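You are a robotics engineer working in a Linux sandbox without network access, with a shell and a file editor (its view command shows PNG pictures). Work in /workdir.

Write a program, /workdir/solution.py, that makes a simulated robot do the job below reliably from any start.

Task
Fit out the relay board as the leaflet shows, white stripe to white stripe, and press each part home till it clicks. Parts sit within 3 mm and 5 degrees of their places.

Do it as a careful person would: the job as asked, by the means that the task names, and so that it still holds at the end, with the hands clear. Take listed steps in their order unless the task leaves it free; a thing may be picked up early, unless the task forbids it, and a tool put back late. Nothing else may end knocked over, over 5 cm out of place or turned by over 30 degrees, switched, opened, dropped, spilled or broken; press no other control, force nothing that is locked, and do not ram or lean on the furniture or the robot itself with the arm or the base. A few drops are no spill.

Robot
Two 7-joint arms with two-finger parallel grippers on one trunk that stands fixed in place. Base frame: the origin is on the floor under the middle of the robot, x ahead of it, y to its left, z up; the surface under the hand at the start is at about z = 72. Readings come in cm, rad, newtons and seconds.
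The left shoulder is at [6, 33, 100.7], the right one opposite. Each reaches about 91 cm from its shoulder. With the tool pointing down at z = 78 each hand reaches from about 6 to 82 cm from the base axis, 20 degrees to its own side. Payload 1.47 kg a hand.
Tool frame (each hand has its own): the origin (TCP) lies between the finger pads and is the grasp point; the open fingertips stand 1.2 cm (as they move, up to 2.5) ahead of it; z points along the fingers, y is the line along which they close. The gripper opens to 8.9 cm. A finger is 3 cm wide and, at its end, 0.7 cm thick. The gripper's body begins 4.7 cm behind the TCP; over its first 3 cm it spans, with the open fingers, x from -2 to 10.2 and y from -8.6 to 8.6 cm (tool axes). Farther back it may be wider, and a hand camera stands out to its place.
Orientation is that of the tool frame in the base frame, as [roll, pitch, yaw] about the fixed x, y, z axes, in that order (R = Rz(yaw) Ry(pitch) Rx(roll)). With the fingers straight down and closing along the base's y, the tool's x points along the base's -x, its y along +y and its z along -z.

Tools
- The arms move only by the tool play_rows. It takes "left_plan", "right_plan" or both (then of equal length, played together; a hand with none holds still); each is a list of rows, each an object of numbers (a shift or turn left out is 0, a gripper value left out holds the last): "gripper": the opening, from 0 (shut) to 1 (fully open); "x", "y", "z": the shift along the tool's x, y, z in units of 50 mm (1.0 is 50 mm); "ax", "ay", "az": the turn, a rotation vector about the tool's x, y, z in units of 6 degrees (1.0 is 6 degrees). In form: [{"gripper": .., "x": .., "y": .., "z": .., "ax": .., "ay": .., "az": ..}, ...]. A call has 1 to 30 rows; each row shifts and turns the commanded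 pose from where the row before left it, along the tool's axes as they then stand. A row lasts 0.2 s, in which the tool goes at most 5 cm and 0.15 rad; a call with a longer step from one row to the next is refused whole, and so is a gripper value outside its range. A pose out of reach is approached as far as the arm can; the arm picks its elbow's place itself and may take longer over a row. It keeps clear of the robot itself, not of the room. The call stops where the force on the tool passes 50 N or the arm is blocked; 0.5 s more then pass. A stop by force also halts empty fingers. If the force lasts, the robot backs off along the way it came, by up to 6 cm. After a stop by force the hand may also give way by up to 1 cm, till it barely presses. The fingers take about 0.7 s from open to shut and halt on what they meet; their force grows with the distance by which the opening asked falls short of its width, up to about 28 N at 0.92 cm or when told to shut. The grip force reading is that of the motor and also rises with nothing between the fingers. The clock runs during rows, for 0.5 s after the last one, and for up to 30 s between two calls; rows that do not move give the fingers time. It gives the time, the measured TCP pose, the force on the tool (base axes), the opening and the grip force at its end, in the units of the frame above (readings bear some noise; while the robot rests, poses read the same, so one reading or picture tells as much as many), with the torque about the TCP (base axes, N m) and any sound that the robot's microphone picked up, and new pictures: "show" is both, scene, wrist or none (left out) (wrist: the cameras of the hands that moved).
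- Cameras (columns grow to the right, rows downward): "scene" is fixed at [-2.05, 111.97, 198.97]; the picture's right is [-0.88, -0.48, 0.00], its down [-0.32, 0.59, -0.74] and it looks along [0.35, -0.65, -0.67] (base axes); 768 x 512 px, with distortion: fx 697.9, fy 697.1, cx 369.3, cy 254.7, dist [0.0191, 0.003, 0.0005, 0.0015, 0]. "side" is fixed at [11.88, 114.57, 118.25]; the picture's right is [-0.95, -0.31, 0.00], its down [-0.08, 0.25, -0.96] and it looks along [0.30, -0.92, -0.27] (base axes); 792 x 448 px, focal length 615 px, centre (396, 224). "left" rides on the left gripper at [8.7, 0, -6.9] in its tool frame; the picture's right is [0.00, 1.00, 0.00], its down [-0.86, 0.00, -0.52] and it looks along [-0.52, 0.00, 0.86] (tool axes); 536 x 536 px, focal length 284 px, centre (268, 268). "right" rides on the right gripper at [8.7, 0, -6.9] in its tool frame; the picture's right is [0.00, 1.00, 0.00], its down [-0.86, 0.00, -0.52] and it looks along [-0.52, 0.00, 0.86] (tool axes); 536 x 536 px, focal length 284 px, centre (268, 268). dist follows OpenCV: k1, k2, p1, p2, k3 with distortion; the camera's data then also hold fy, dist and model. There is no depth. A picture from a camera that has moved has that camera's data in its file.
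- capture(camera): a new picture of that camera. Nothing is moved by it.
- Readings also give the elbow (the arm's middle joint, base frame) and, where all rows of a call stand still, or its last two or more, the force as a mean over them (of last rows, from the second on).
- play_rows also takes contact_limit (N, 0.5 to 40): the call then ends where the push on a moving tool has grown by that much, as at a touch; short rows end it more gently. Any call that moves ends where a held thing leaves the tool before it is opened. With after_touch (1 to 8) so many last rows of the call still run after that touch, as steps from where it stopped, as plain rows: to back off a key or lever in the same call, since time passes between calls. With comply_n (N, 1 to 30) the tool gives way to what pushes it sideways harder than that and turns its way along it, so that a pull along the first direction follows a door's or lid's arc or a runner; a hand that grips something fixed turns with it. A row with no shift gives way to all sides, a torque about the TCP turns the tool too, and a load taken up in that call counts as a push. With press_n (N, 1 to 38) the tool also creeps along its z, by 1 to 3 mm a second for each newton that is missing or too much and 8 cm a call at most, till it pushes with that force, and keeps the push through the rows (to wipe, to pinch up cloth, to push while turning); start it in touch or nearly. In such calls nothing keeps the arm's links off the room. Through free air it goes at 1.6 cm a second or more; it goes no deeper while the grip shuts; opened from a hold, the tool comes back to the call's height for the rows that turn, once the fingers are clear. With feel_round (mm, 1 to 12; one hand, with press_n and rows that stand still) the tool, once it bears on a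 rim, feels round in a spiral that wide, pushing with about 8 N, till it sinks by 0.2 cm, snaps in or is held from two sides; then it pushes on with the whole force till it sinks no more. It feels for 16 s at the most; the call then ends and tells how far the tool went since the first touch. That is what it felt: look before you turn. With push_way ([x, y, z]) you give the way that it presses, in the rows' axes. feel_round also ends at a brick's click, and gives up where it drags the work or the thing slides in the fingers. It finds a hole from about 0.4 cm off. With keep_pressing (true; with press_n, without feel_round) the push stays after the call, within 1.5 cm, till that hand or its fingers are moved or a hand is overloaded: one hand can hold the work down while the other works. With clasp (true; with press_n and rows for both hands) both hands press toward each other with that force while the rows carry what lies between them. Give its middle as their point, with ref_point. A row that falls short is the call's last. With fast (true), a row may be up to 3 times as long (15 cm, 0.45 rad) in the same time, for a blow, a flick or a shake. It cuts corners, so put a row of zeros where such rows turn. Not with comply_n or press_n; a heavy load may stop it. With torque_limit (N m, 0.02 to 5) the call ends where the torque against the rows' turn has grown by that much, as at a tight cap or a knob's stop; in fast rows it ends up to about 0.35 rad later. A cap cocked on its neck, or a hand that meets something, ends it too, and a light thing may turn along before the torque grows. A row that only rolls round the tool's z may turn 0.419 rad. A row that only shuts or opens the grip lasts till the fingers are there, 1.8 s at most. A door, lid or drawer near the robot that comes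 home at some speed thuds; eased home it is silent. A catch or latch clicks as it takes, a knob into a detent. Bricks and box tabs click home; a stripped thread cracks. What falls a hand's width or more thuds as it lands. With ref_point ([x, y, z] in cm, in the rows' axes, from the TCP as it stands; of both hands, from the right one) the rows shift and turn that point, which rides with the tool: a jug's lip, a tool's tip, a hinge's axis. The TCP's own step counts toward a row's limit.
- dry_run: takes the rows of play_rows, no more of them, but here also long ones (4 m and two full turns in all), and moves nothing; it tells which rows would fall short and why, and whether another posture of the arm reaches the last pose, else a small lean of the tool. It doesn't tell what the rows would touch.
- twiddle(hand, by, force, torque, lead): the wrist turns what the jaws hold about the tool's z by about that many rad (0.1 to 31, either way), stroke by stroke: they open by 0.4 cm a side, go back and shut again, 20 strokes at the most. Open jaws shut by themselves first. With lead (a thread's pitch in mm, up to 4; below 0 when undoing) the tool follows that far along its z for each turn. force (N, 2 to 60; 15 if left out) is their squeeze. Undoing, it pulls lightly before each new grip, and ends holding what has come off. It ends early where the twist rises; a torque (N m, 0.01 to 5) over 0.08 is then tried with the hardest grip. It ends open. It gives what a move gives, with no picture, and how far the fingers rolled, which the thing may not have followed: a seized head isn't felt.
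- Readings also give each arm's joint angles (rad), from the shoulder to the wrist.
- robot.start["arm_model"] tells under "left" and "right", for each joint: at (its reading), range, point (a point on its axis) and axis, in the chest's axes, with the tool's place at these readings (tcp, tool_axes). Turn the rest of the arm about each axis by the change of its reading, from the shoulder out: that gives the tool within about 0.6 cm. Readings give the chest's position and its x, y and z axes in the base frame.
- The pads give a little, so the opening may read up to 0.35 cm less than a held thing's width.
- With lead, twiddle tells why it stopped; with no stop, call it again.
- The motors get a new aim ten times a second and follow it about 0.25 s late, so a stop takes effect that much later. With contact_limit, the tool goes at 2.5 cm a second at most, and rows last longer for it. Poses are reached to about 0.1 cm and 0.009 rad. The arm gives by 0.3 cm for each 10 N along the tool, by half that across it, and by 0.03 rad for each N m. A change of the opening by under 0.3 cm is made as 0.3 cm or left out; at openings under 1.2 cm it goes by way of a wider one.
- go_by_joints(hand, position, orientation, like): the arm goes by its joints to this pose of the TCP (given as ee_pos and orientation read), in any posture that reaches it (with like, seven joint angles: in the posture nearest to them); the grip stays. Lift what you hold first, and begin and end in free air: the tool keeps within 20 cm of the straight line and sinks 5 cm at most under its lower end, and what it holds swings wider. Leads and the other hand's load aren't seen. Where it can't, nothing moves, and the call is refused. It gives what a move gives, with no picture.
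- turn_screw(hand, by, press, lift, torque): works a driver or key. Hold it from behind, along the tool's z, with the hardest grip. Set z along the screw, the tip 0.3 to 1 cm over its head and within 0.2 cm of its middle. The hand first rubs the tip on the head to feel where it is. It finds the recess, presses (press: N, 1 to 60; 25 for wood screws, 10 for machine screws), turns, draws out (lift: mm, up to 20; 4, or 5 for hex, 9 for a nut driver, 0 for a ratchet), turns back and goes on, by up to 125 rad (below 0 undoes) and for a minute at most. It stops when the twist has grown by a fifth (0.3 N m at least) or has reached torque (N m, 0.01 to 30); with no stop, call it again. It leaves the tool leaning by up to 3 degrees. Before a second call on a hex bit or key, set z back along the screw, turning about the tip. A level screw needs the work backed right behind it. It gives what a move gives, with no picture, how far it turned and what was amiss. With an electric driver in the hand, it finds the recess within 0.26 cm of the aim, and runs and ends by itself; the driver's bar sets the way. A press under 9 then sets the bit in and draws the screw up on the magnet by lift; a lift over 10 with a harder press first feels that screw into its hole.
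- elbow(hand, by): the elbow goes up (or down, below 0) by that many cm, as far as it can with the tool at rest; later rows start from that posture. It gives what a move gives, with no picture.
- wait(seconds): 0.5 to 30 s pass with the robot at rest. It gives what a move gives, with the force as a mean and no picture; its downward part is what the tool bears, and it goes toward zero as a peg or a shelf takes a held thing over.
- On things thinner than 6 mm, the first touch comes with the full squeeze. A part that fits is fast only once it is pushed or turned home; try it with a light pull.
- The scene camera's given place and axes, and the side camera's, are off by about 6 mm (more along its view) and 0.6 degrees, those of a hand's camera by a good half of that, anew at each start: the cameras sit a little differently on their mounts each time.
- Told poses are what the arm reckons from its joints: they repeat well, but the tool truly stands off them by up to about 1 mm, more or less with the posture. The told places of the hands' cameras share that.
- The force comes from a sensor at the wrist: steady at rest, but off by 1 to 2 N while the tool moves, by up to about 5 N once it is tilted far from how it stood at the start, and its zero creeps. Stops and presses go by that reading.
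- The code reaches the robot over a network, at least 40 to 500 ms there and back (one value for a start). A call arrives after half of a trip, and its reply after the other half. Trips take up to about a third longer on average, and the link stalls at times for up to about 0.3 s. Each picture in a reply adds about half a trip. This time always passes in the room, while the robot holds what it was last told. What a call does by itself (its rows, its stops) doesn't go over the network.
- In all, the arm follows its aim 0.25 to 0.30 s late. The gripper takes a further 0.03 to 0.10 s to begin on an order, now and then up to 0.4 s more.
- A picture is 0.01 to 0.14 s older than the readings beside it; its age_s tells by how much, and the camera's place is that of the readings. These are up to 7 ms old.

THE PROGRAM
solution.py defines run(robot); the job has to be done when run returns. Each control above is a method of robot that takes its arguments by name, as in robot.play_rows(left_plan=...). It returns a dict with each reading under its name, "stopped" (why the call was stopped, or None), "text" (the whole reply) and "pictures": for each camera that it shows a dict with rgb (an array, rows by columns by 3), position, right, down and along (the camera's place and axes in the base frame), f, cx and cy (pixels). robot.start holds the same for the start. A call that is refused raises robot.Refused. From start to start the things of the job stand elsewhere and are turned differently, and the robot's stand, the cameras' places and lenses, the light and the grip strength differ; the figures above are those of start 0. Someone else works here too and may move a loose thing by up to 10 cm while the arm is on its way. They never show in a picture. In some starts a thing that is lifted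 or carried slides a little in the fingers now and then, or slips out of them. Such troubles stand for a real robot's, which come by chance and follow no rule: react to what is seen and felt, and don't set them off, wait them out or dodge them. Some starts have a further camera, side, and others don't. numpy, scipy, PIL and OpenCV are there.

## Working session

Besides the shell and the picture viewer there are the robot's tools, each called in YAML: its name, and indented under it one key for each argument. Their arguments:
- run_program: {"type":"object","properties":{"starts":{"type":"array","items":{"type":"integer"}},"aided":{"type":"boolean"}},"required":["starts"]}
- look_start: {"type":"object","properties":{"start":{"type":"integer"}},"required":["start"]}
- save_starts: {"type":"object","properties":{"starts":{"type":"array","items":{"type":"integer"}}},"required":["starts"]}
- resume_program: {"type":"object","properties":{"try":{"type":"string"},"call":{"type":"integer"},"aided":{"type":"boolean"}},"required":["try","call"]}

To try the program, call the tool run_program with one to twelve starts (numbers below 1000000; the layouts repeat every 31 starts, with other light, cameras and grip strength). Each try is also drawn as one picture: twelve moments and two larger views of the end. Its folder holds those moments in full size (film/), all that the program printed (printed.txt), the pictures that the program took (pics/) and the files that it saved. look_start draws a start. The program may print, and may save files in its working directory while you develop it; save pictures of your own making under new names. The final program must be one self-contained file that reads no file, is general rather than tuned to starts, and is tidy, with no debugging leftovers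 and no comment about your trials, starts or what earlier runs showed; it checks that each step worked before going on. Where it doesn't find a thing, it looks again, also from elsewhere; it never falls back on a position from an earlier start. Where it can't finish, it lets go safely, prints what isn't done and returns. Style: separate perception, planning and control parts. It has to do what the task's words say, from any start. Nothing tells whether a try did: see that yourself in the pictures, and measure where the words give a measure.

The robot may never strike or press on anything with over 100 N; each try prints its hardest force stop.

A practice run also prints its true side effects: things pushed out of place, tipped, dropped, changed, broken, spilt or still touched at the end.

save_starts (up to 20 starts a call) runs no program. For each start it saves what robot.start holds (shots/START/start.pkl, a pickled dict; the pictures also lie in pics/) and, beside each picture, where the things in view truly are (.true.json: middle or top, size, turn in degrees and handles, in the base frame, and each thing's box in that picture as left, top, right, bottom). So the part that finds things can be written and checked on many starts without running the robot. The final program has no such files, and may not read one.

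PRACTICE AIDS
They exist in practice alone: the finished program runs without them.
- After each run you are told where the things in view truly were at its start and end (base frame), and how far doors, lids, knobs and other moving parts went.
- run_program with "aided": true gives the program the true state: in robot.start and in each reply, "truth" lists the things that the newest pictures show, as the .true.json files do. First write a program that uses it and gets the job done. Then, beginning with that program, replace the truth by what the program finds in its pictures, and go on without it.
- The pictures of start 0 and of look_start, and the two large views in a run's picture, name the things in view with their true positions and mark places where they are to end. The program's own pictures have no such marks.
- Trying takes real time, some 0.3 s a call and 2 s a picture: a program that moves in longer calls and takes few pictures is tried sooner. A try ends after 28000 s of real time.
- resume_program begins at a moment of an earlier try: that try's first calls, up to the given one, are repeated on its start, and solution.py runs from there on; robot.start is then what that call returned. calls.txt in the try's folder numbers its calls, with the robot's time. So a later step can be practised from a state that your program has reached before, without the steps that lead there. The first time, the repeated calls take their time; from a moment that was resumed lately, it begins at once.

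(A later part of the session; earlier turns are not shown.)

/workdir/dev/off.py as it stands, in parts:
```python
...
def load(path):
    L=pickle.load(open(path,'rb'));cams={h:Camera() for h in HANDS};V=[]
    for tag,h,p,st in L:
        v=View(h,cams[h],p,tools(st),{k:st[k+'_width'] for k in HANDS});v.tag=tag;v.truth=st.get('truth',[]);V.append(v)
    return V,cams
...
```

```bash
cd /workdir/runs/009_start0; sed -n '/fit blue relay COIL 2/,$p' log.txt | grep -E 'near|anyhow|moved|press_n|stopped|SETB|REFUSED|> (fit|set_d|search)|< (pick|present)' | sed 's/  */ /g; s/stopped in row.*/STOP/' | cut -c1-170; grep -o 'dq [0-9.]*' log.txt | sort | uniq -c; grep -c REFUSED log.txt
```

```text
100 245.4 > fit blue relay COIL 2
107 257.4 near blue relay 2v [ 43.34 -24.58 73.21] fill [1.05 1.18] sup 0.75 stripe 0.18 err [ 0.01 0.21 -0.19] dyaw 0 tilt 90.4 (true 90)
107 257.4 anyhow blue relay 2v [ 43.34 -24.58 73.21] fill [1.05 1.18] sup 0.75 stripe 0.19 err [ 0.01 0.21 -0.19] dyaw 0 tilt 90.4 (true 90)
117 280.8 < pick Pick(left pass slant 6 spare 1.20) cpu 3.4
120 288.3 < present Pass(roll 90 lean 0) cpu 0.2
122 288.3 near blue relay 2v [45.07 -0.07 82.19] fill [ 0.61 -0.25] sup 0.66 stripe 0.84 err [-0.03 -0.21 -0.03] dyaw -179 tilt 41.1 (true 45)
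122 288.3 load moved [-0.02 -0.06 0.17] [4.01 0.6 4.65] err [-0.04 -0.24 -0.04] dyaw -180 tilt 41.3 (true 45)
131 309.0 near blue relay 1v [69.58 -4.96 77.53] fill [0.75] sup 0.81 stripe 0.64 err [ 0.08 -0.08 -0.12] dyaw -90 tilt 1.8 (true 4)
131 309.0 load moved [ 0.11 -0.31 -0.31] [-1.6 0.13 0.27] err [ 0.08 -0.08 -0.12] dyaw -90 tilt 1.8 (true 4)
131 309.0 seat [69.54 -4.67 75.99] moved [ 0.03 -0.04 -0.01]
133 313.4 . play r [69.49 -4.43 79.66] F [ 1. -0. -1.] w 2.81 {'contact_limit': 4} STOP
134 316.4 . play r [69.5 -4.43 78.93] F [-10. -7. 22.] w 2.81 {'press_n': 22} heard: snap
137 319.7 near blue relay 1v [69.55 -4.59 76.09] fill [0.72] sup 0.90 stripe 0.96 err [ 0.04 -0.01 0.04] dyaw -90 tilt 2.2 (true 2)
137 319.7 > fit blue relay COIL 3
143 333.6 near blue relay 2v [51.45 33.06 73.4 ] fill [1.12 1.09] sup 0.78 stripe 0.32 err [-0.05 0.15 0. ] dyaw 0 tilt 90.2 (true 90)
143 333.6 anyhow blue relay 2v [51.45 33.06 73.4 ] fill [1.11 1.09] sup 0.78 stripe 0.32 err [-0.05 0.15 0. ] dyaw 0 tilt 90.2 (true 90)
149 347.4 < pick Pick(left pass slant 0 spare 1.20) cpu 1.6
152 357.0 < present Pass(roll 90 lean 0) cpu 0.2
154 357.0 near blue relay 2v [45.05 0.03 81.92] fill [0.79 0.04] sup 0.75 stripe 0.90 err [ 0.05 -0.09 0.03] dyaw -178 tilt 44.7 (true 45)
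154 357.0 load moved [-0.01 0.09 -0.04] [ 0.64 0.54 -0.4 ] err [ 0.05 -0.11 0.02] dyaw -178 tilt 44.5 (true 45)
163 377.8 near blue relay 1v [ 69.59 -10.17 77.59] fill [0.72] sup 0.85 stripe 0.63 err [ 0.09 -0.06 -0.06] dyaw -90 tilt 1.8 (true 1)
163 377.8 load moved [ 0.08 -0.19 -0.19] [ 1.83 0.02 -0.06] err [ 0.09 -0.06 -0.06] dyaw -90 tilt 1.8 (true 1)
163 377.8 seat [ 69.53 -10.12 75.98] moved [ 0.01 -0.1 -0.02]
165 382.3 . play r [69.48 -9.76 79.57] F [ 1. -0. -0.] w 2.81 {'contact_limit': 4} STOP
166 385.2 . play r [69.56 -9.8 78.86] F [-13. -6. 23.] w 2.81 {'press_n': 22} heard: snap
169 389.6 near blue relay 1v [69.56 -9.98 76.11] fill [0.62] sup 0.92 stripe 0.95 err [0.05 0. 0.06] dyaw -90 tilt 2.1 (true 2)
169 389.6 > fit terminal block 24 V IN
175 406.8 near terminal block 2v [51.46 17.07 72.7 ] fill [1. 0.85] sup 0.76 stripe 0.33 err [ 0.05 0.08 -0.01] dyaw 89 tilt 89.9 (true 90)
175 406.8 anyhow terminal block 2v [51.46 17.07 72.7 ] fill [1. 0.85] sup 0.76 stripe 0.66 err [ 0.05 0.08 -0.01] dyaw 89 tilt 89.9 (true 90)
181 421.9 < pick Pick(left pass slant 1 spare 1.20) cpu 1.1
184 429.0 < present Pass(roll 90 lean 0) cpu 0.2
186 429.0 near terminal block 2v [44.96 -0.1 82.12] fill [0.38 0.56] sup 0.70 stripe 0.90 err [-0.04 -0.11 0.03] dyaw 90 tilt 45.3 (true 45)
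186 429.0 load moved [0.01 0.07 0.15] [-0.11 -0.66 1.58] err [-0.06 -0.1 0.05] dyaw 90 tilt 45.2 (true 45)
195 451.5 near terminal block 1v [63.07 4.73 77.36] fill [0.33] sup 0.82 stripe 0.78 err [ 0.07 -0.06 0.01] dyaw -90 tilt 1.0 (true 0)
195 451.5 load moved [ 0.11 -0.12 -0.16] [0.85 0.42 0.19] err [ 0.07 -0.06 0.01] dyaw -90 tilt 1.0 (true 0)
195 451.5 seat [62.89 4.87 75.91] moved [-0.01 -0.01 0.2 ]
197 456.5 . play r [62.89 4.98 78.69] F [ 1. -1. 1.] w 1.47 {'contact_limit': 4} STOP
198 459.4 . play r [62.87 4.95 78.56] F [-12. -10. 22.] w 1.47 {'press_n': 22} heard: snap
201 463.0 near terminal block 1v [62.96 5. 76.09] fill [0.38] sup 0.76 stripe 0.96 err [0.06 0.18 0.34] dyaw -90 tilt 1.6 (true 0)
201 463.0 > fit fuse FUSE
207 479.3 near fuse 2v [46.51 5.03 72.53] fill [1.38 1.37] sup 0.83 stripe 1.00 err [0.1 0.07 0.01] dyaw 90 tilt 87.6 (true 86)
207 479.3 anyhow fuse 2v [46.51 5.03 72.53] fill [1.38 1.37] sup 0.83 stripe 1.00 err [0.1 0.07 0.01] dyaw 90 tilt 87.6 (true 86)
214 500.1 < pick Pick(right pass slant 3 spare 1.20) cpu 1.4
217 508.7 < present Pass(roll 90 lean 0) cpu 0.3
219 508.7 near fuse 2v [45.06 0.1 82.08] fill [0.52 1.03] sup 0.71 stripe 1.00 err [ 0.05 0.07 -0.05] dyaw 91 tilt 37.4 (true 38)
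219 508.7 load moved [-0.02 0.02 0.07] [-0.99 2.71 -0.39] err [ 0.06 0.08 -0.08] dyaw 92 tilt 37.3 (true 38)
228 528.9 near fuse 1v [63.06 -2.06 77.45] fill [0.41] sup 0.62 stripe 1.00 err [ 0.08 -0.07 -0.1 ] dyaw -94 tilt 3.1 (true 2)
228 528.9 load moved [ 0.11 -0.15 -0.15] [-0.53 -2.94 3.92] err [ 0.08 -0.07 -0.1 ] dyaw -94 tilt 3.1 (true 2)
228 528.9 seat [62.94 -1.89 75.8 ] moved [0.03 0.04 0.05]
230 533.0 . play l [63.04 -1.76 79.66] F [ 1. -0. 0.] w 1.15 {'contact_limit': 4} STOP
232 534.3 near fuse 1v [62.89 -1.96 77.61] fill [0.4] sup 0.63 stripe 1.00 err [ 0.1 -0.06 -0.14] dyaw -94 tilt 0.6 (true 2)
232 534.3 load moved [ 0.02 -0.03 0.03] [-0.2 -0.74 -0.14] err [ 0.1 -0.06 -0.14] dyaw -94 tilt 0.6 (true 2)
232 534.3 seat [62.93 -1.85 75.99] moved [-0.02 0.04 0.2 ]
234 538.5 . play l [63.04 -1.83 79.73] F [0. 0. 1.] w 1.15 {'contact_limit': 4} STOP
235 545.5 . play l [63.25 -1.89 79. ] F [-0. -0. 0.] w 1.13 {'press_n': 20, 'feel_round': 4} STOP
236 548.4 . play l [63.38 -1.93 78.94] F [-10. 6. 22.] w 1.15 {'press_n': 22} 
237 551.5 . play l [63.49 -1.99 78.84] F [-14. 9. 33.] w 1.15 {'press_n': 34} 
238 552.9 . play l [63.35 -2.01 78.84] F [-4. 1. 3.] w 1.15 {'contact_limit': 5} STOP
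239 552.9 near fuse 1v [63.29 -2. 76.19] fill [0.34] sup 0.65 stripe 1.00 err [ 0.17 0.01 -0.06] dyaw -94 tilt 2.7 (true 7)
239 552.9 load moved [0.01 0.14 0.27] [1.61 2.71 0.47] err [ 0.17 0.01 -0.06] dyaw -94 tilt 2.7 (true 7)
239 552.9 seat [62.94 -1.88 75.91] moved [ 0.01 -0.03 -0.08]
241 556.5 . play l [63. -1.93 78.92] F [-0. -1. 0.] w 1.2 {'contact_limit': 4} STOP
242 559.5 . play l [63.18 -1.9 78.84] F [-9. 5. 22.] w 1.2 {'press_n': 22} 
243 562.4 . play l [63.32 -1.95 78.77] F [-13. 9. 34.] w 1.24 {'press_n': 34} 
244 563.8 . play l [63.11 -1.91 78.76] F [-2. 0. 1.] w 1.2 {'contact_limit': 5} STOP
245 563.8 near fuse 1v [63.13 -2.08 76.1 ] fill [0.38] sup 0.59 stripe 1.00 err [ 0.13 -0.12 -0.14] dyaw -92 tilt 4.2 (true 4)
245 563.8 load moved [-0.06 -0.11 -0.01] [-3.56 0.55 -1.25] err [ 0.13 -0.12 -0.14] dyaw -92 tilt 4.2 (true 4)
245 563.8 seat [62.89 -1.83 75.97] moved [-0.05 0.05 0.05]
248 570.6 . play l [63.24 -1.93 79.1 ] F [-7. 3. 21.] w 1.24 {'press_n': 22} 
249 573.6 . play l [63.54 -1.95 78.95] F [-9. 5. 34.] w 1.29 {'press_n': 34} 
249 573.6 < SETBACK insert the fuse doesn't go into FUSE
250 575.1 > set_down left
252 583.4 . play l [44.08 0.07 76.82] F [0. 0. 1.] w 1.15 {'contact_limit': 4} STOP
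259 597.0 near fuse 2v [44.9 0.19 74.01] fill [0.41 0.27] sup 0.28 stripe 1.00 err [0.61 0.19 0.97] dyaw -88 tilt 10.5 (true 86)
259 597.0 anyhow fuse 2v [44.89 -0.02 72.64] fill [1.35 1.29] sup 0.87 stripe 1.00 err [0.04 0.1 0.12] dyaw 89 tilt 87.7 (true 86)
265 611.4 < pick Pick(left pass slant 3 spare 1.20) cpu 0.9
268 621.2 < present Pass(roll 90 lean 0) cpu 0.3
270 621.2 near fuse 2v [45.05 0.06 81.99] fill [0.43 1.13] sup 0.76 stripe 1.00 err [ 0.06 0.01 -0.03] dyaw 92 tilt 39.4 (true 38)
270 621.2 load moved [-0.03 -0.02 -0.07] [-0.96 0.62 0.53] err [ 0.05 0.01 -0.04] dyaw 92 tilt 39.4 (true 38)
279 643.7 near fuse 1v [62.91 -2.11 77.36] fill [0.33] sup 0.66 stripe 1.00 err [ 0. -0.12 -0.19] dyaw -89 tilt 1.2 (true 1)
279 643.7 load moved [ 0.01 -0.25 -0.21] [-0.74 1.05 -0.63] err [ 0. -0.12 -0.19] dyaw -89 tilt 1.2 (true 1)
279 643.7 seat [62.94 -1.99 75.92] moved [ 0.03 -0.07 0.17]
281 648.0 . play r [62.93 -1.84 79.59] F [ 1. -1. 1.] w 1.15 {'contact_limit': 4} STOP
282 650.9 . play r [63.36 -1.78 79.44] F [-3. -5. 21.] w 1.2 {'press_n': 22} 
283 653.9 . play r [63.5 -1.84 78.99] F [ -8. -10. 34.] w 1.24 {'press_n': 34} 
284 655.3 . play r [63.29 -1.84 78.95] F [-1. -1. 1.] w 1.2 {'contact_limit': 5} STOP
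285 655.3 near fuse 1v [63.27 -2.05 76.33] fill [0.53] sup 0.74 stripe 1.00 err [ 0.08 -0.17 -0.11] dyaw -89 tilt 10.0 (true 9)
285 655.3 load moved [-0.09 -0.02 0.34] [-2.01 10.41 -0.51] err [ 0.08 -0.17 -0.11] dyaw -89 tilt 10.0 (true 9)
285 655.3 seat [62.89 -2. 75.93] moved [-0.05 -0.01 0. ]
287 659.6 . play r [62.58 -1.92 79.39] F [ 0. -1. 0.] w 1.2 {'contact_limit': 4} STOP
288 664.0 . play r [62.43 -2.02 78.32] F [ 2. 0. -0.] w 1.2 {'press_n': 20, 'feel_round': 4} STOP
291 666.7 near fuse 1v [62.97 -2.22 75.48] fill [0.51] sup 0.86 stripe 1.00 err [ 0.08 -0.24 -0.27] dyaw -90 tilt 2.4 (true 1)
291 666.7 > fit capacitor 4700 uF
297 677.5 near capacitor 2v [ 75.64 -30.08 73.46] fill [0.76 0.74] sup 0.70 stripe 0.36 err [ 0.07 -0.07 -0.04] dyaw 180 tilt 90.5 (true 90)
297 677.5 anyhow capacitor 2v [ 75.64 -30.08 73.46] fill [0.76 0.74] sup 0.70 stripe 0.37 err [ 0.07 -0.07 -0.04] dyaw 180 tilt 90.5 (true 90)
303 691.6 < pick Pick(right pass slant 1 spare 1.20) cpu 1.4
306 701.0 < present Pass(roll 0 lean 0) cpu 0.3
308 701.0 near capacitor 2v [45.04 -0.09 82.01] fill [ 0.14 -0.11] sup 0.66 stripe 0.54 err [-0.06 -0.08 -0.08] dyaw -180 tilt 45.6 (true 46)
308 701.0 load moved [-0.01 -0.04 -0.1 ] [-1.17 -0.6 0.73] err [-0.09 -0.05 -0.09] dyaw -180 tilt 46.0 (true 46)
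317 720.5 near capacitor 1v [62.9 -8.68 78.45] fill [0.12] sup 0.84 stripe 0.54 err [0. 0.12 0. ] dyaw -90 tilt 0.4 (true 1)
317 720.5 load moved [-0.02 0.02 -0.04] [-0.16 -0.52 -0.54] err [0. 0.12 0. ] dyaw -90 tilt 0.4 (true 1)
317 720.5 seat [62.91 -8.65 76.68] moved [-0. 0.08 0.03]
319 725.0 . play l [62.92 -8.74 80.4 ] F [ 0. -0. 0.] w 2.99 {'contact_limit': 4} STOP
321 726.3 near capacitor 1v [62.88 -8.61 78.51] fill [0.11] sup 0.84 stripe 0.54 err [-0.02 0.09 -0.04] dyaw -90 tilt 0.5 (true 1)
321 726.3 load moved [-0. 0.03 0.03] [0. 0. 0.04] err [-0.02 0.09 -0.04] dyaw -90 tilt 0.5 (true 1)
321 726.3 seat [62.9 -8.66 76.68] moved [-0.01 -0.02 -0. ]
323 730.6 . play l [62.88 -8.66 80.38] F [0. 0. 1.] w 2.99 {'contact_limit': 4} STOP
324 734.3 . play l [62.9 -8.73 79.5 ] F [-0. 0. 0.] w 2.99 {'press_n': 20, 'feel_round': 4} STOP
327 737.2 near capacitor 1v [63. -8.66 76.83] fill [-0.13] sup 0.78 stripe 0.45 err [0.09 0.14 0.18] dyaw -91 tilt 1.1 (true 0)
      1 dq 0.00
     18 dq 0.01
     18 dq 0.02
     16 dq 0.03
     16 dq 0.04
     11 dq 0.05
      2 dq 0.06
      2 dq 0.07
      2 dq 0.08
      1 dq 0.09
      1 dq 0.13
0
```

```bash
cd /workdir/runs/009_start0; python - <<'EOF'
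import pickle
C=pickle.load(open('calls.pkl','rb'))
for i in (63,64,235,288,324):
    n,kw,r=C[i];print(i,n,{k:v for k,v in kw.items() if 'plan' not in k});print('\n'.join(l for l in r['text'].split('\n') if not l.startswith(('left_j','right_j','chest','left_el','right_el','truth')))[:900]);print()
EOF
sed -n '62,66p;280,283p' calls.txt | cut -c1-200
```

```text
63 play_rows {'contact_limit': 4}
t: 168.4
left_ee_pos: [69.69, 6.21, 79.5]
left_orientation: [3.129, 0.019, 0.005]
left_contact_force: [-0.1, 0.0, -0.4]
left_ft_torque: [0.0, -0.01, 0.01]
left_width: 2.81
left_gripper_force: 28.1
right_ee_pos: [35.97, -32.94, 98.0]
right_orientation: [-3.14, 0.002, -2.443]
right_contact_force: [0.0, -0.2, -0.2]
right_ft_torque: [0.03, -0.01, 0.0]
right_width: 3.8
right_gripper_force: 0.2
left joints allow a turn about the tool's z of: [3.665, -2.967]
stopped in row 8 (left hand): the force on the tool changed by as much as was asked; the commanded pose now lies on the row's line, as far along as the tool got

64 play_rows {'press_n': 22, 'push_way': [0.01899885685396731, -0.01259004793372546, 0.9997402333262718]}
t: 171.4
left_ee_pos: [69.68, 6.21, 78.77]
left_orientation: [3.131, 0.019, 0.005]
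left_contact_force: [-13.4, 5.6, 21.7]
left_mean force: [-9.59, 4.11, 16.06]
left_ft_torque: [0.22, 0.46, 0.0]
left_width: 2.81
left_gripper_force: 27.4
right_ee_pos: [35.91, -32.95, 98.01]
right_orientation: [-3.14, 0.003, -2.443]
right_contact_force: [0.0, -0.2, -0.1]
right_mean force: [0.01, -0.2, -0.13]
right_ft_torque: [0.03, 0.0, 0.0]
right_width: 3.8
right_gripper_force: 0.0
left joints allow a turn about the tool's z of: [3.665, -2.967]
heard: snap

235 play_rows {'press_n': 20, 'push_way': [-0.013999542671148509, 0.06454142168730001, 0.9978168257208236], 'feel_round': 4}
t: 545.5
left_ee_pos: [63.25, -1.89, 79.0]
left_orientation: [-3.077, -0.004, 1.573]
left_contact_force: [-0.1, -0.5, 0.3]
left_mean force: [0.18, -0.48, 10.61]
left_ft_torque: [0.02, -0.05, 0.06]
left_width: 1.13
left_gripper_force: 27.5
right_ee_pos: [36.0, -32.96, 98.0]
right_orientation: [-3.139, 0.0, -2.438]
right_contact_force: [0.8, -0.8, 0.1]
right_mean force: [0.75, -0.79, 0.06]
right_ft_torque: [0.13, 0.11, 0.0]
right_width: 4.07
right_gripper_force: 0.1
left joints allow a turn about the tool's z of: [5.411, -1.047]
the left tool went since the first touch: [0.24, -0.08, -0.72]
stopped in row 10 (left hand): it sank and bears again, or is held from two sides; the commanded pose is now the measured one

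288 play_rows {'press_n': 20, 'push_way': [-0.04698269807777454, -0.20392192886372265, 0.9778591273848353], 'feel_round': 4}
t: 664.0
left_ee_pos: [35.99, 33.01, 97.96]
left_orientation: [-3.142, 0.0, 2.447]
left_contact_force: [0.1, 0.2, -0.1]
left_mean force: [0.22, 0.26, -0.41]
left_ft_torque: [-0.03, 0.01, 0.0]
left_width: 4.07
left_gripper_force: 0.0
right_ee_pos: [62.43, -2.02, 78.32]
right_orientation: [2.931, -0.042, 1.573]
right_contact_force: [1.6, 0.1, -0.3]
right_mean force: [-1.42, -1.76, 8.26]
right_ft_torque: [0.04, 0.12, 0.06]
right_width: 1.2
right_gripper_force: 28.1
right joints allow a turn about the tool's z of: [4.712, -2.618]
the right tool went since the first touch: [-0.16, -0.13, -1.09]
heard: snap
stopped in row 10 (right hand): it sank and bears again, or is held from two sides; the commanded pose is now the measured one

324 play_rows {'press_n': 20, 'push_way': [0.011999712002073594, -0.008591929196267055, 0.9998910869012454], 'feel_round': 4}
t: 734.3
left_ee_pos: [62.9, -8.73, 79.5]
left_orientation: [-3.14, 0.018, 0.007]
left_contact_force: [-0.4, 0.5, 0.2]
left_mean force: [-1.77, 1.51, 7.77]
left_ft_torque: [0.0, -0.05, -0.01]
left_width: 2.99
left_gripper_force: 27.7
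right_ee_pos: [36.0, -32.98, 97.97]
right_orientation: [3.138, 0.003, -2.442]
right_contact_force: [1.0, -0.8, -0.4]
right_mean force: [1.11, -0.78, -0.31]
right_ft_torque: [0.14, 0.15, -0.01]
right_width: 4.05
right_gripper_force: 0.1
left joints allow a turn about the tool's z of: [3.84, -2.618]
the left tool went since the first touch: [0.01, -0.06, -0.8]
heard: snap
stopped in row 10 (left hand): it sank and bears again, or is held from two sides; the commanded pose is now the measured one

62 165.9 s play_rows
63 168.4 s play_rows
64 171.4 s play_rows
65 173.6 s play_rows
66 175.1 s play_rows
280 645.6 s play_rows
281 648.0 s play_rows
282 650.9 s play_rows
283 653.9 s play_rows
```

View /workdir/runs/009_start0/fits1.jpg

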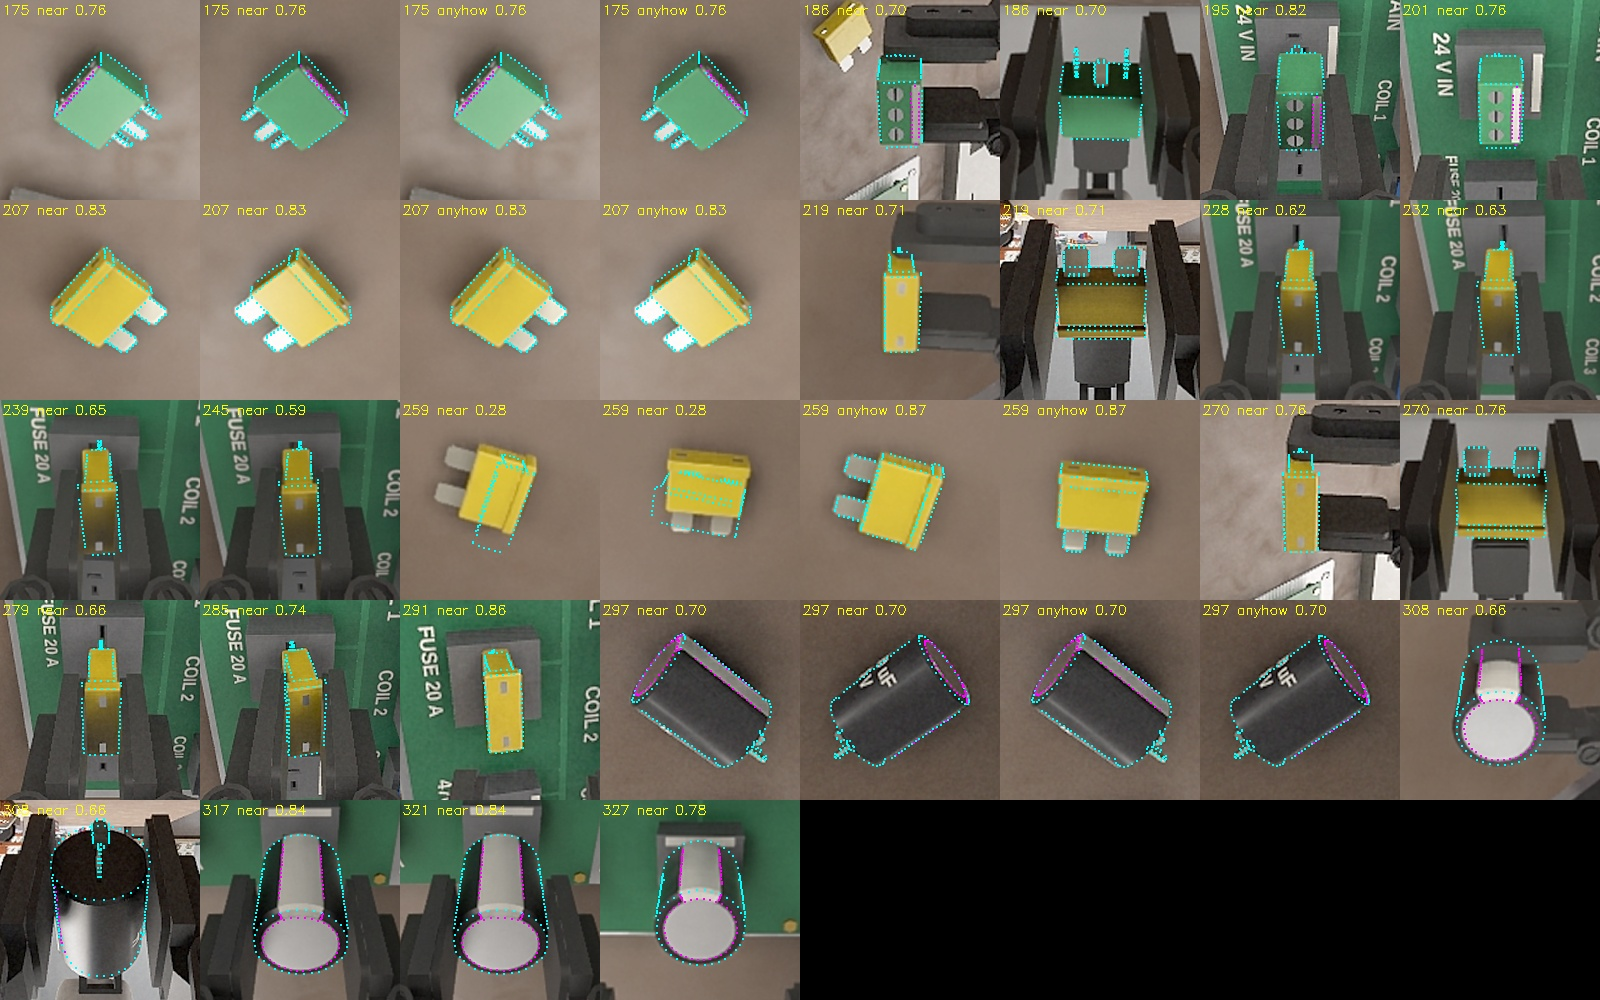

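```bash
cd /workdir; cat > solution.py <<'EOF'
import numpy as np,re
from scipy.spatial.transform import Rotation
np.set_printoptions(precision=2,suppress=True)
def run(robot):
    r=robot.start
    h='left' if r['left_width']<3.2 else 'right'
    R=Rotation.from_euler('xyz',r[h+'_orientation']).as_matrix();p0=np.array(r[h+'_ee_pos']);cmd=np.zeros(3);F=np.zeros(3)
    for i in range(22):
        d=np.array([0,0,-0.15]);d[:2]=np.clip(0.025*F[:2],-.15,.15);cmd+=d
        v=R.T@d/5
        r=robot.play_rows(**{h+'_plan':[dict(x=v[0],y=v[1],z=v[2]),{'z':0.},{'z':0.}]})
        F=np.array(r[h+'_contact_force'])
        print(cmd,np.array(r[h+'_ee_pos'])-p0,F,r[h+'_width'],re.findall('heard.*',r['text']) or '')
        if F[2]>30 or 'heard' in r['text']:break
EOF
```

```text
(no output)
```

resume_program:
  try: "runs/009_start0"
  call: 62

```text
start 0: the program ran to its end; ended at 196 s after 19 calls; force stops 0; side effects: rb main is still touched; picture: runs/010_start0/film.png
truly, at the start (base frame, cm): red relay middle [63.4, -36.6, 73.4], turned -24.0 degrees; blue relay middle [51.3, 32.4, 73.4], turned 69.0 degrees; blue relay middle [42.6, 10.5, 73.4], turned -76.0 degrees; blue relay middle [43.8, -24.5, 73.4], turned -148.0 degrees; terminal block middle [51.6, 17.5, 72.7], turned -21.0 degrees; yellow fuse middle [46.9, 5.2, 72.5], turned -64.0 degrees; large capacitor middle [75.1, -30.3, 73.5], turned -149.0 degrees; right parts holder middle [63.0, -24.5, 72.8], turned -90.0 degrees; left parts holder middle [63.0, 20.5, 72.8], turned -90.0 degrees
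truly, at the end (base frame, cm): red relay middle [69.5, 6.1, 75.5], turned -90.0 degrees; blue relay middle [51.3, 32.4, 73.4], turned 69.0 degrees; blue relay middle [42.6, 10.5, 73.4], turned -76.0 degrees; blue relay middle [43.8, -24.5, 73.4], turned -148.0 degrees; terminal block middle [51.6, 17.5, 72.7], turned -21.0 degrees; yellow fuse middle [46.9, 5.2, 72.5], turned -64.0 degrees; large capacitor middle [75.1, -30.3, 73.5], turned -149.0 degrees; left parts holder middle [63.0, 20.5, 72.8], turned -90.0 degrees; leaflet middle [87.8, -2.3, 85.3], turned -92.0 degrees; right parts holder middle [63.0, -24.5, 72.8], turned -90.0 degrees; new coil middle [61.5, 42.5, 74.5], turned -65.0 degrees
[ 0.    0.   -0.15] [-0.01  0.05 -0.13] [ 0.  -0.1 -0.6] 2.81 
[ 0.  -0.  -0.3] [ 0.01  0.03 -0.34] [ 0.1 -0.1 -0.5] 2.81 
[ 0.   -0.01 -0.45] [ 0.01  0.02 -0.43] [ 0.2 -0.1 -0.5] 2.81 
[ 0.01 -0.01 -0.6 ] [ 0.02  0.05 -0.56] [ 0.  -0.2 -0.5] 2.81 
[ 0.01 -0.01 -0.75] [ 0.01  0.04 -0.79] [ 0.  -0.2 -0.4] 2.81 
[ 0.01 -0.02 -0.9 ] [ 0.    0.03 -0.86] [-0.9 -0.1  0. ] 2.81 
[-0.02 -0.02 -1.05] [-0.02  0.06 -0.94] [-0.5 -0.2  1.9] 2.81 
[-0.03 -0.03 -1.2 ] [-0.02  0.06 -0.99] [-0.7  0.1  3.2] 2.81 
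[-0.04 -0.02 -1.35] [-0.03  0.03 -1.06] [-1.2  0.2  4.2] 2.81 
[-0.07 -0.02 -1.5 ] [-0.01  0.04 -1.14] [-2.   0.7  5.7] 2.81 
[-0.12 -0.   -1.65] [-0.05  0.03 -1.2 ] [ 0.  -0.1  5.4] 2.81 
[-0.12 -0.   -1.8 ] [-0.05  0.03 -1.23] [-0.6  0.2  7.3] 2.81 
[-0.14  0.   -1.95] [-0.05  0.05 -1.28] [-1.2  0.6  8.8] 2.81 
[-0.17  0.02 -2.1 ] [-0.04  0.05 -1.32] [-2.   0.8 10.2] 2.81 
[-0.22  0.04 -2.25] [-0.05  0.03 -1.33] [-2.8  1.1 11.5] 2.81 
[-0.29  0.07 -2.4 ] [-0.08  0.04 -1.34] [-1.4  0.7 11.6] 2.81 
[-0.33  0.08 -2.55] [-0.06  0.07 -1.4 ] [-2.2  1.2 14.1] 2.81 
[-0.38  0.11 -2.7 ] [-0.07  0.08 -1.43] [-2.1  0.3 14.6] 2.81 
[-0.43  0.12 -2.85] [-0.11  0.05 -1.8 ] [ 1.4 -0.5 11. ] 2.81 ['heard: snap']
```

resume_program:
  try: "runs/009_start0"
  call: 280

```text
start 0: the program ran to its end; ended at 680 s after 22 calls; force stops 0; side effects: rb fuse is still touched; picture: runs/011_start0/film.png
truly, at the start (base frame, cm): red relay middle [63.4, -36.6, 73.4], turned -24.0 degrees; blue relay middle [51.3, 32.4, 73.4], turned 69.0 degrees; blue relay middle [42.6, 10.5, 73.4], turned -76.0 degrees; blue relay middle [43.8, -24.5, 73.4], turned -148.0 degrees; terminal block middle [51.6, 17.5, 72.7], turned -21.0 degrees; yellow fuse middle [46.9, 5.2, 72.5], turned -64.0 degrees; large capacitor middle [75.1, -30.3, 73.5], turned -149.0 degrees; right parts holder middle [63.0, -24.5, 72.8], turned -90.0 degrees; left parts holder middle [63.0, 20.5, 72.8], turned -90.0 degrees
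truly, at the end (base frame, cm): red relay middle [69.5, 6.1, 75.5], turned -90.0 degrees; blue relay middle [69.5, -10.0, 75.5], turned -90.0 degrees; blue relay middle [69.5, 0.7, 75.5], turned -90.0 degrees; blue relay middle [69.5, -4.6, 75.5], turned -90.0 degrees; terminal block middle [62.9, 4.8, 75.2], turned -90.0 degrees; yellow fuse middle [63.3, -1.8, 76.3], turned -89.0 degrees; large capacitor middle [75.1, -30.3, 73.5], turned -149.0 degrees; left parts holder middle [63.0, 20.5, 72.8], turned -90.0 degrees; right parts holder middle [63.0, -24.5, 72.8], turned -90.0 degrees; leaflet middle [87.8, -2.3, 85.3], turned -92.0 degrees; new coil middle [61.5, 42.5, 74.5], turned -65.0 degrees; star knob middle [61.2, 65.0, 80.3], turned -90.0 degrees
[ 0.    0.   -0.15] [ 0.01  0.02 -0.07] [ 0.8 -0.7 -0.2] 1.15 
[ 0.02 -0.02 -0.3 ] [ 0.01  0.01 -0.28] [ 1.  -0.6 -0.2] 1.15 
[ 0.05 -0.03 -0.45] [ 0.02  0.03 -0.47] [ 0.9 -0.6 -0.1] 1.15 
[ 0.07 -0.05 -0.6 ] [ 0.07 -0.06 -0.54] [ 0.9 -0.5 -0.1] 1.15 
[ 0.09 -0.06 -0.75] [ 0.09 -0.07 -0.74] [ 1.1 -0.6 -0.1] 1.15 
[ 0.12 -0.07 -0.9 ] [ 0.15 -0.02 -0.85] [ 1.  -0.7  0. ] 1.15 
[ 0.14 -0.09 -1.05] [ 0.18  0.   -0.85] [ 0.1 -1.2  3. ] 1.15 
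[ 0.15 -0.12 -1.2 ] [ 0.25  0.   -0.85] [-0.1 -0.5  4.4] 1.15 
[ 0.14 -0.14 -1.35] [ 0.25  0.01 -0.86] [-0.7 -1.4  7. ] 1.15 
[ 0.13 -0.17 -1.5 ] [ 0.24  0.   -0.85] [-0.3 -0.5  7.8] 1.15 
[ 0.12 -0.18 -1.65] [ 0.24  0.   -0.85] [-1.5 -1.  10.5] 1.15 
[ 0.08 -0.21 -1.8 ] [ 0.25  0.01 -0.86] [-2.2 -1.4 12. ] 1.15 
[ 0.03 -0.24 -1.95] [ 0.25  0.   -0.86] [-2.2 -1.4 14.2] 1.15 
[-0.03 -0.28 -2.1 ] [ 0.24  0.   -0.86] [-1.6 -1.  14.8] 1.15 
[-0.07 -0.3  -2.25] [ 0.25  0.   -0.86] [-2.6 -1.5 17.5] 1.15 
[-0.14 -0.34 -2.4 ] [ 0.24  0.   -0.86] [-2.  -1.2 18.2] 1.15 
[-0.18 -0.37 -2.55] [ 0.25  0.   -0.86] [-3.2 -1.8 21. ] 1.15 
[-0.27 -0.42 -2.7 ] [ 0.24  0.   -0.86] [-2.1 -1.3 21.7] 1.15 
[-0.32 -0.45 -2.85] [ 0.23 -0.01 -0.86] [-1.5 -0.7 23.6] 1.15 
[-0.35 -0.47 -3.  ] [ 0.24  0.01 -0.88] [-1.7 -0.8 24.7] 1.15 
[-0.4  -0.49 -3.15] [ 0.25  0.04 -0.91] [-0.8 -0.3 24.8] 1.15 
[-0.42 -0.49 -3.3 ] [ 0.29  0.06 -0.94] [-2.6 -0.5 28.2] 1.15
```

```bash
cd /workdir; cat > solution.py <<'EOF'
import numpy as np,re
from scipy.spatial.transform import Rotation
np.set_printoptions(precision=2,suppress=True)
def run(robot):
    r=robot.start
    h='left' if r['left_width']<3.2 else 'right'
    R=Rotation.from_euler('xyz',r[h+'_orientation']).as_matrix();p0=np.array(r[h+'_ee_pos']);cmd=np.zeros(3)
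    def go(*pts,still=0):
        nonlocal cmd
        rows=[]
        for p in pts:
            v=R.T@(np.array(p)-cmd)/5;cmd=np.array(p,float);rows.append(dict(x=v[0],y=v[1],z=v[2]))
        return robot.play_rows(**{h+'_plan':rows+[{'z':0.}]*still})
    f=open('scan.txt','w')
    for x in np.arange(-.24,.25,.08):
        line=''
        for y in np.arange(-.24,.25,.08):
            a=go([cmd[0],cmd[1],-.3],[x,y,0],[x,y,-.3],[x,y,-.5],still=1)
            b=go([x,y,-.8],[x,y,-1.0],[x,y,-1.2],still=2)
            p=np.array(b[h+'_ee_pos'])-p0;F=np.array(b[h+'_contact_force'])-a[h+'_contact_force']
            line+=' %3d'%(-100*p[2]);print(x,y,*(np.array(a[h+'_ee_pos'])-p0),*p,*F,file=f)
        print('%5.2f'%x,line)
EOF
```

```text
(no output)
```

resume_program:
  try: "runs/009_start0"
  call: 280

```text
start 0: the program ran to its end; ended at 838 s after 98 calls; force stops 0; side effects: rb fuse is still touched; picture: runs/012_start0/film.png
truly, at the start (base frame, cm): red relay middle [63.4, -36.6, 73.4], turned -24.0 degrees; blue relay middle [51.3, 32.4, 73.4], turned 69.0 degrees; blue relay middle [42.6, 10.5, 73.4], turned -76.0 degrees; blue relay middle [43.8, -24.5, 73.4], turned -148.0 degrees; terminal block middle [51.6, 17.5, 72.7], turned -21.0 degrees; yellow fuse middle [46.9, 5.2, 72.5], turned -64.0 degrees; large capacitor middle [75.1, -30.3, 73.5], turned -149.0 degrees; right parts holder middle [63.0, -24.5, 72.8], turned -90.0 degrees; left parts holder middle [63.0, 20.5, 72.8], turned -90.0 degrees
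truly, at the end (base frame, cm): red relay middle [69.5, 6.1, 75.5], turned -90.0 degrees; blue relay middle [69.5, -10.0, 75.5], turned -90.0 degrees; blue relay middle [69.5, 0.7, 75.5], turned -90.0 degrees; blue relay middle [69.5, -4.6, 75.5], turned -90.0 degrees; terminal block middle [62.9, 4.8, 75.2], turned -90.0 degrees; yellow fuse middle [63.7, -1.0, 76.3], turned -89.0 degrees; left parts holder middle [63.0, 20.5, 72.8], turned -90.0 degrees; leaflet middle [87.8, -2.3, 85.3], turned -92.0 degrees; right parts holder middle [63.0, -24.5, 72.8], turned -90.0 degrees; new coil middle [61.5, 42.5, 74.5], turned -65.0 degrees; star knob middle [61.2, 65.0, 80.3], turned -90.0 degrees
-0.24   98 101  97  87  89  87  86
-0.16  104  97  89  89  89  86  87
-0.08   89  90  89  85  87  89  86
 0.00   87  86  87  87  85  86  84
 0.08   84  86  87  89  87  87  85
 0.16   86  89  87  89  87  85  86
 0.24   86  89  87  89  85  86  87
```

resume_program:
  try: "runs/009_start0"
  call: 318

```text
start 0: the program ran to its end; ended at 915 s after 98 calls; force stops 0; side effects: rb can is still touched; picture: runs/013_start0/film.png
truly, at the start (base frame, cm): red relay middle [63.4, -36.6, 73.4], turned -24.0 degrees; blue relay middle [51.3, 32.4, 73.4], turned 69.0 degrees; blue relay middle [42.6, 10.5, 73.4], turned -76.0 degrees; blue relay middle [43.8, -24.5, 73.4], turned -148.0 degrees; terminal block middle [51.6, 17.5, 72.7], turned -21.0 degrees; yellow fuse middle [46.9, 5.2, 72.5], turned -64.0 degrees; large capacitor middle [75.1, -30.3, 73.5], turned -149.0 degrees; right parts holder middle [63.0, -24.5, 72.8], turned -90.0 degrees; left parts holder middle [63.0, 20.5, 72.8], turned -90.0 degrees
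truly, at the end (base frame, cm): red relay middle [69.5, 6.1, 75.5], turned -90.0 degrees; blue relay middle [69.5, -10.0, 75.5], turned -90.0 degrees; blue relay middle [69.5, 0.7, 75.5], turned -90.0 degrees; blue relay middle [69.5, -4.6, 75.5], turned -90.0 degrees; terminal block middle [62.9, 4.8, 75.2], turned -90.0 degrees; yellow fuse middle [62.9, -2.0, 75.2], turned -90.0 degrees; large capacitor middle [62.7, -8.6, 77.2], turned -90.0 degrees; right parts holder middle [63.0, -24.5, 72.8], turned -90.0 degrees; leaflet middle [87.8, -2.3, 85.3], turned -92.0 degrees; left parts holder middle [63.0, 20.5, 72.8], turned -90.0 degrees; filament spool middle [92.5, -37.5, 75.2], turned -90.0 degrees
-0.24   65  65  65  64  65  65  65
-0.16   65  65  64  65  65  65  62
-0.08   65  67  65  67  65  65  65
 0.00   65  68  68  65  68  65  67
 0.08   67  68  71  68  70  68  67
 0.16   65  67  70  68  68  68  68
 0.24   67  70  68  68  71  68  70
```

```bash
cd /workdir/runs; python - <<'EOF'
import numpy as np
np.set_printoptions(precision=2,suppress=True,linewidth=150)
a=np.loadtxt('012_start0/scan.txt');print(a[:10,2:]);print(a[[22,24,26],2:])
a=np.loadtxt('013_start0/scan.txt');print(a[[0,3,10,17,24,30,31,32,38,45],2:])
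EOF
```

```text
[[-0.21 -0.24 -0.46 -0.08 -0.22 -0.99  2.1  -0.6   2.7 ]
 [-0.26 -0.12 -0.48 -0.1  -0.09 -1.02  0.6  -0.5   2.8 ]
 [-0.26 -0.02 -0.53 -0.11 -0.05 -0.98  1.   -0.6   2.8 ]
 [-0.14  0.08 -0.48 -0.15  0.09 -0.88 -0.4  -0.5   4.3 ]
 [-0.17  0.18 -0.5  -0.13  0.22 -0.9  -0.7  -0.4   4.1 ]
 [-0.14  0.3  -0.47 -0.12  0.32 -0.88 -0.6  -0.5   4.3 ]
 [-0.19  0.35 -0.48 -0.14  0.4  -0.87 -1.4  -0.5   4.7 ]
 [-0.08 -0.1  -0.49 -0.07 -0.07 -1.05 -1.3  -0.5   2.8 ]
 [-0.06 -0.07 -0.45 -0.1  -0.05 -0.98 -1.3  -0.3   3.1 ]
 [-0.06  0.06 -0.51  0.    0.1  -0.89 -1.1  -0.7   4.5 ]]
[[ 0.17  0.13 -0.49  0.25  0.16 -0.87 -1.4  -0.5   4.2 ]
 [ 0.19  0.31 -0.5   0.25  0.32 -0.88 -1.   -0.5   3.3 ]
 [ 0.25  0.43 -0.48  0.31  0.5  -0.87 -1.3  -0.4   4.2 ]]
[[-0.24 -0.26 -0.48 -0.24 -0.26 -0.65 -1.2   0.3   6.3 ]
 [-0.33 -0.01 -0.49 -0.22 -0.07 -0.64 -1.5   0.9   6.6 ]
 [-0.28  0.04 -0.51 -0.2  -0.03 -0.66 -0.6   1.3   6.5 ]
 [-0.31 -0.01 -0.5  -0.26 -0.04 -0.67 -1.2   0.3   6.3 ]
 [-0.3  -0.01 -0.54 -0.23 -0.08 -0.66 -0.4   0.    5.9 ]
 [-0.34 -0.08 -0.48 -0.23 -0.17 -0.71 -1.4   1.    6.4 ]
 [-0.31 -0.02 -0.52 -0.22 -0.07 -0.68 -0.8   0.5   6.2 ]
 [-0.34  0.07 -0.48 -0.25  0.   -0.7  -1.2   0.8   6.1 ]
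 [-0.27  0.   -0.47 -0.19 -0.04 -0.68 -0.7   0.    6.7 ]
 [-0.29 -0.01 -0.47 -0.21 -0.05 -0.69 -0.7  -0.1   6.3 ]]
```

```bash
cd /workdir; cat > dev/exp2.py <<'EOF'
import numpy as np,re
from scipy.spatial.transform import Rotation
np.set_printoptions(precision=2,suppress=True)
def run(robot):
    r=robot.start
    h='left' if r['left_width']<3.2 else 'right'
    R=Rotation.from_euler('xyz',r[h+'_orientation']).as_matrix();p0=np.array(r[h+'_ee_pos']);cmd=np.zeros(3)
    def show(r): print(np.array(r[h+'_ee_pos'])-p0,r[h+'_orientation'],r[h+'_contact_force'],r.get(h+'_mean force'),r[h+'_width'],re.findall('heard.*',r['text']),(r['stopped'] or '')[:80],r['t'])
    def go(*pts,**k):
        nonlocal cmd
        rows=[]
        for p in pts:
            v=R.T@(np.array(p)-cmd)/5;cmd=np.array(p,float);rows.append(dict(x=v[0],y=v[1],z=v[2]))
        show(robot.play_rows(**{h+'_plan':rows},**k))
    x,y=(-.1,-.15) if h=='right' else (0,0)
    go([x,y,-.3]);go(*[[x,y,z] for z in np.arange(-.5,-2.2,-.2)],contact_limit=4)
    way=(R.T@[0,0,-1]).tolist()
    for f in (22,):
        show(robot.play_rows(**{h+'_plan':[{'z':0.}]*10},press_n=f,push_way=way,**OPT))
EOF
(cat dev/exp2.py; echo "OPT=dict(comply_n=2)") > solution.py
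```

```text
(no output)
```

resume_program:
  try: "runs/009_start0"
  call: 280

```text
start 0: the program ran to its end; ended at 652 s after 3 calls; force stops 0; side effects: rb fuse is still touched; picture: runs/014_start0/film.png
truly, at the start (base frame, cm): red relay middle [63.4, -36.6, 73.4], turned -24.0 degrees; blue relay middle [51.3, 32.4, 73.4], turned 69.0 degrees; blue relay middle [42.6, 10.5, 73.4], turned -76.0 degrees; blue relay middle [43.8, -24.5, 73.4], turned -148.0 degrees; terminal block middle [51.6, 17.5, 72.7], turned -21.0 degrees; yellow fuse middle [46.9, 5.2, 72.5], turned -64.0 degrees; large capacitor middle [75.1, -30.3, 73.5], turned -149.0 degrees; right parts holder middle [63.0, -24.5, 72.8], turned -90.0 degrees; left parts holder middle [63.0, 20.5, 72.8], turned -90.0 degrees
truly, at the end (base frame, cm): red relay middle [69.5, 6.1, 75.5], turned -90.0 degrees; blue relay middle [69.5, -10.0, 75.5], turned -90.0 degrees; blue relay middle [69.5, 0.7, 75.5], turned -90.0 degrees; blue relay middle [69.5, -4.6, 75.5], turned -90.0 degrees; terminal block middle [62.9, 4.8, 75.2], turned -90.0 degrees; yellow fuse middle [62.9, -2.0, 75.2], turned -90.0 degrees; left parts holder middle [63.0, 20.5, 72.8], turned -90.0 degrees; right parts holder middle [63.0, -24.5, 72.8], turned -90.0 degrees; leaflet middle [87.8, -2.3, 85.3], turned -92.0 degrees; new coil middle [61.5, 42.5, 74.5], turned -65.0 degrees; star knob middle [61.2, 65.0, 80.3], turned -90.0 degrees
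[-0.01 -0.12 -0.29] [3.119, -0.011, 1.583] [0.8, -0.6, -0.1] None 1.15 []  646.8
[-0.05 -0.11 -1.07] [3.119, -0.01, 1.582] [1.0, -0.5, 0.4] None 1.15 [] stopped in row 7 (right hand): the force on the tool changed by as much as was a 649.1
[ 0.   -0.09 -1.99] [3.119, 0.0, 1.576] [-1.8, -2.1, 21.8] [-2.48, -2.49, 15.27] 1.15 ['heard: snap']  652.0
```

```bash
cd /workdir; (cat dev/exp2.py; echo "OPT=dict(feel_round=2)") > solution.py
```

```text
(no output)
```

resume_program:
  try: "runs/009_start0"
  call: 280

```text
start 0: the program ran to its end; ended at 653 s after 3 calls; force stops 0; side effects: rb fuse is still touched; picture: runs/015_start0/film.png
truly, at the start (base frame, cm): red relay middle [63.4, -36.6, 73.4], turned -24.0 degrees; blue relay middle [51.3, 32.4, 73.4], turned 69.0 degrees; blue relay middle [42.6, 10.5, 73.4], turned -76.0 degrees; blue relay middle [43.8, -24.5, 73.4], turned -148.0 degrees; terminal block middle [51.6, 17.5, 72.7], turned -21.0 degrees; yellow fuse middle [46.9, 5.2, 72.5], turned -64.0 degrees; large capacitor middle [75.1, -30.3, 73.5], turned -149.0 degrees; right parts holder middle [63.0, -24.5, 72.8], turned -90.0 degrees; left parts holder middle [63.0, 20.5, 72.8], turned -90.0 degrees
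truly, at the end (base frame, cm): red relay middle [69.5, 6.1, 75.5], turned -90.0 degrees; blue relay middle [69.5, -10.0, 75.5], turned -90.0 degrees; blue relay middle [69.5, 0.7, 75.5], turned -90.0 degrees; blue relay middle [69.5, -4.6, 75.5], turned -90.0 degrees; terminal block middle [62.9, 4.8, 75.2], turned -90.0 degrees; yellow fuse middle [62.9, -2.0, 75.2], turned -90.0 degrees; left parts holder middle [63.0, 20.5, 72.8], turned -90.0 degrees; right parts holder middle [63.0, -24.5, 72.8], turned -90.0 degrees; leaflet middle [87.8, -2.3, 85.3], turned -92.0 degrees; new coil middle [61.5, 42.5, 74.5], turned -65.0 degrees; star knob middle [61.2, 65.0, 80.3], turned -90.0 degrees
[-0.01 -0.12 -0.29] [3.119, -0.011, 1.583] [0.8, -0.6, -0.1] None 1.15 []  646.8
[-0.05 -0.11 -1.07] [3.119, -0.01, 1.582] [1.0, -0.5, 0.4] None 1.15 [] stopped in row 7 (right hand): the force on the tool changed by as much as was a 649.1
[-0.03 -0.1  -1.98] [3.121, 0.0, 1.573] [0.2, -0.9, 0.8] [-1.07, -1.83, 8.44] 1.15 ['heard: snap'] stopped in row 10 (right hand): it sank and bears again, or is held from two sid 652.4
```

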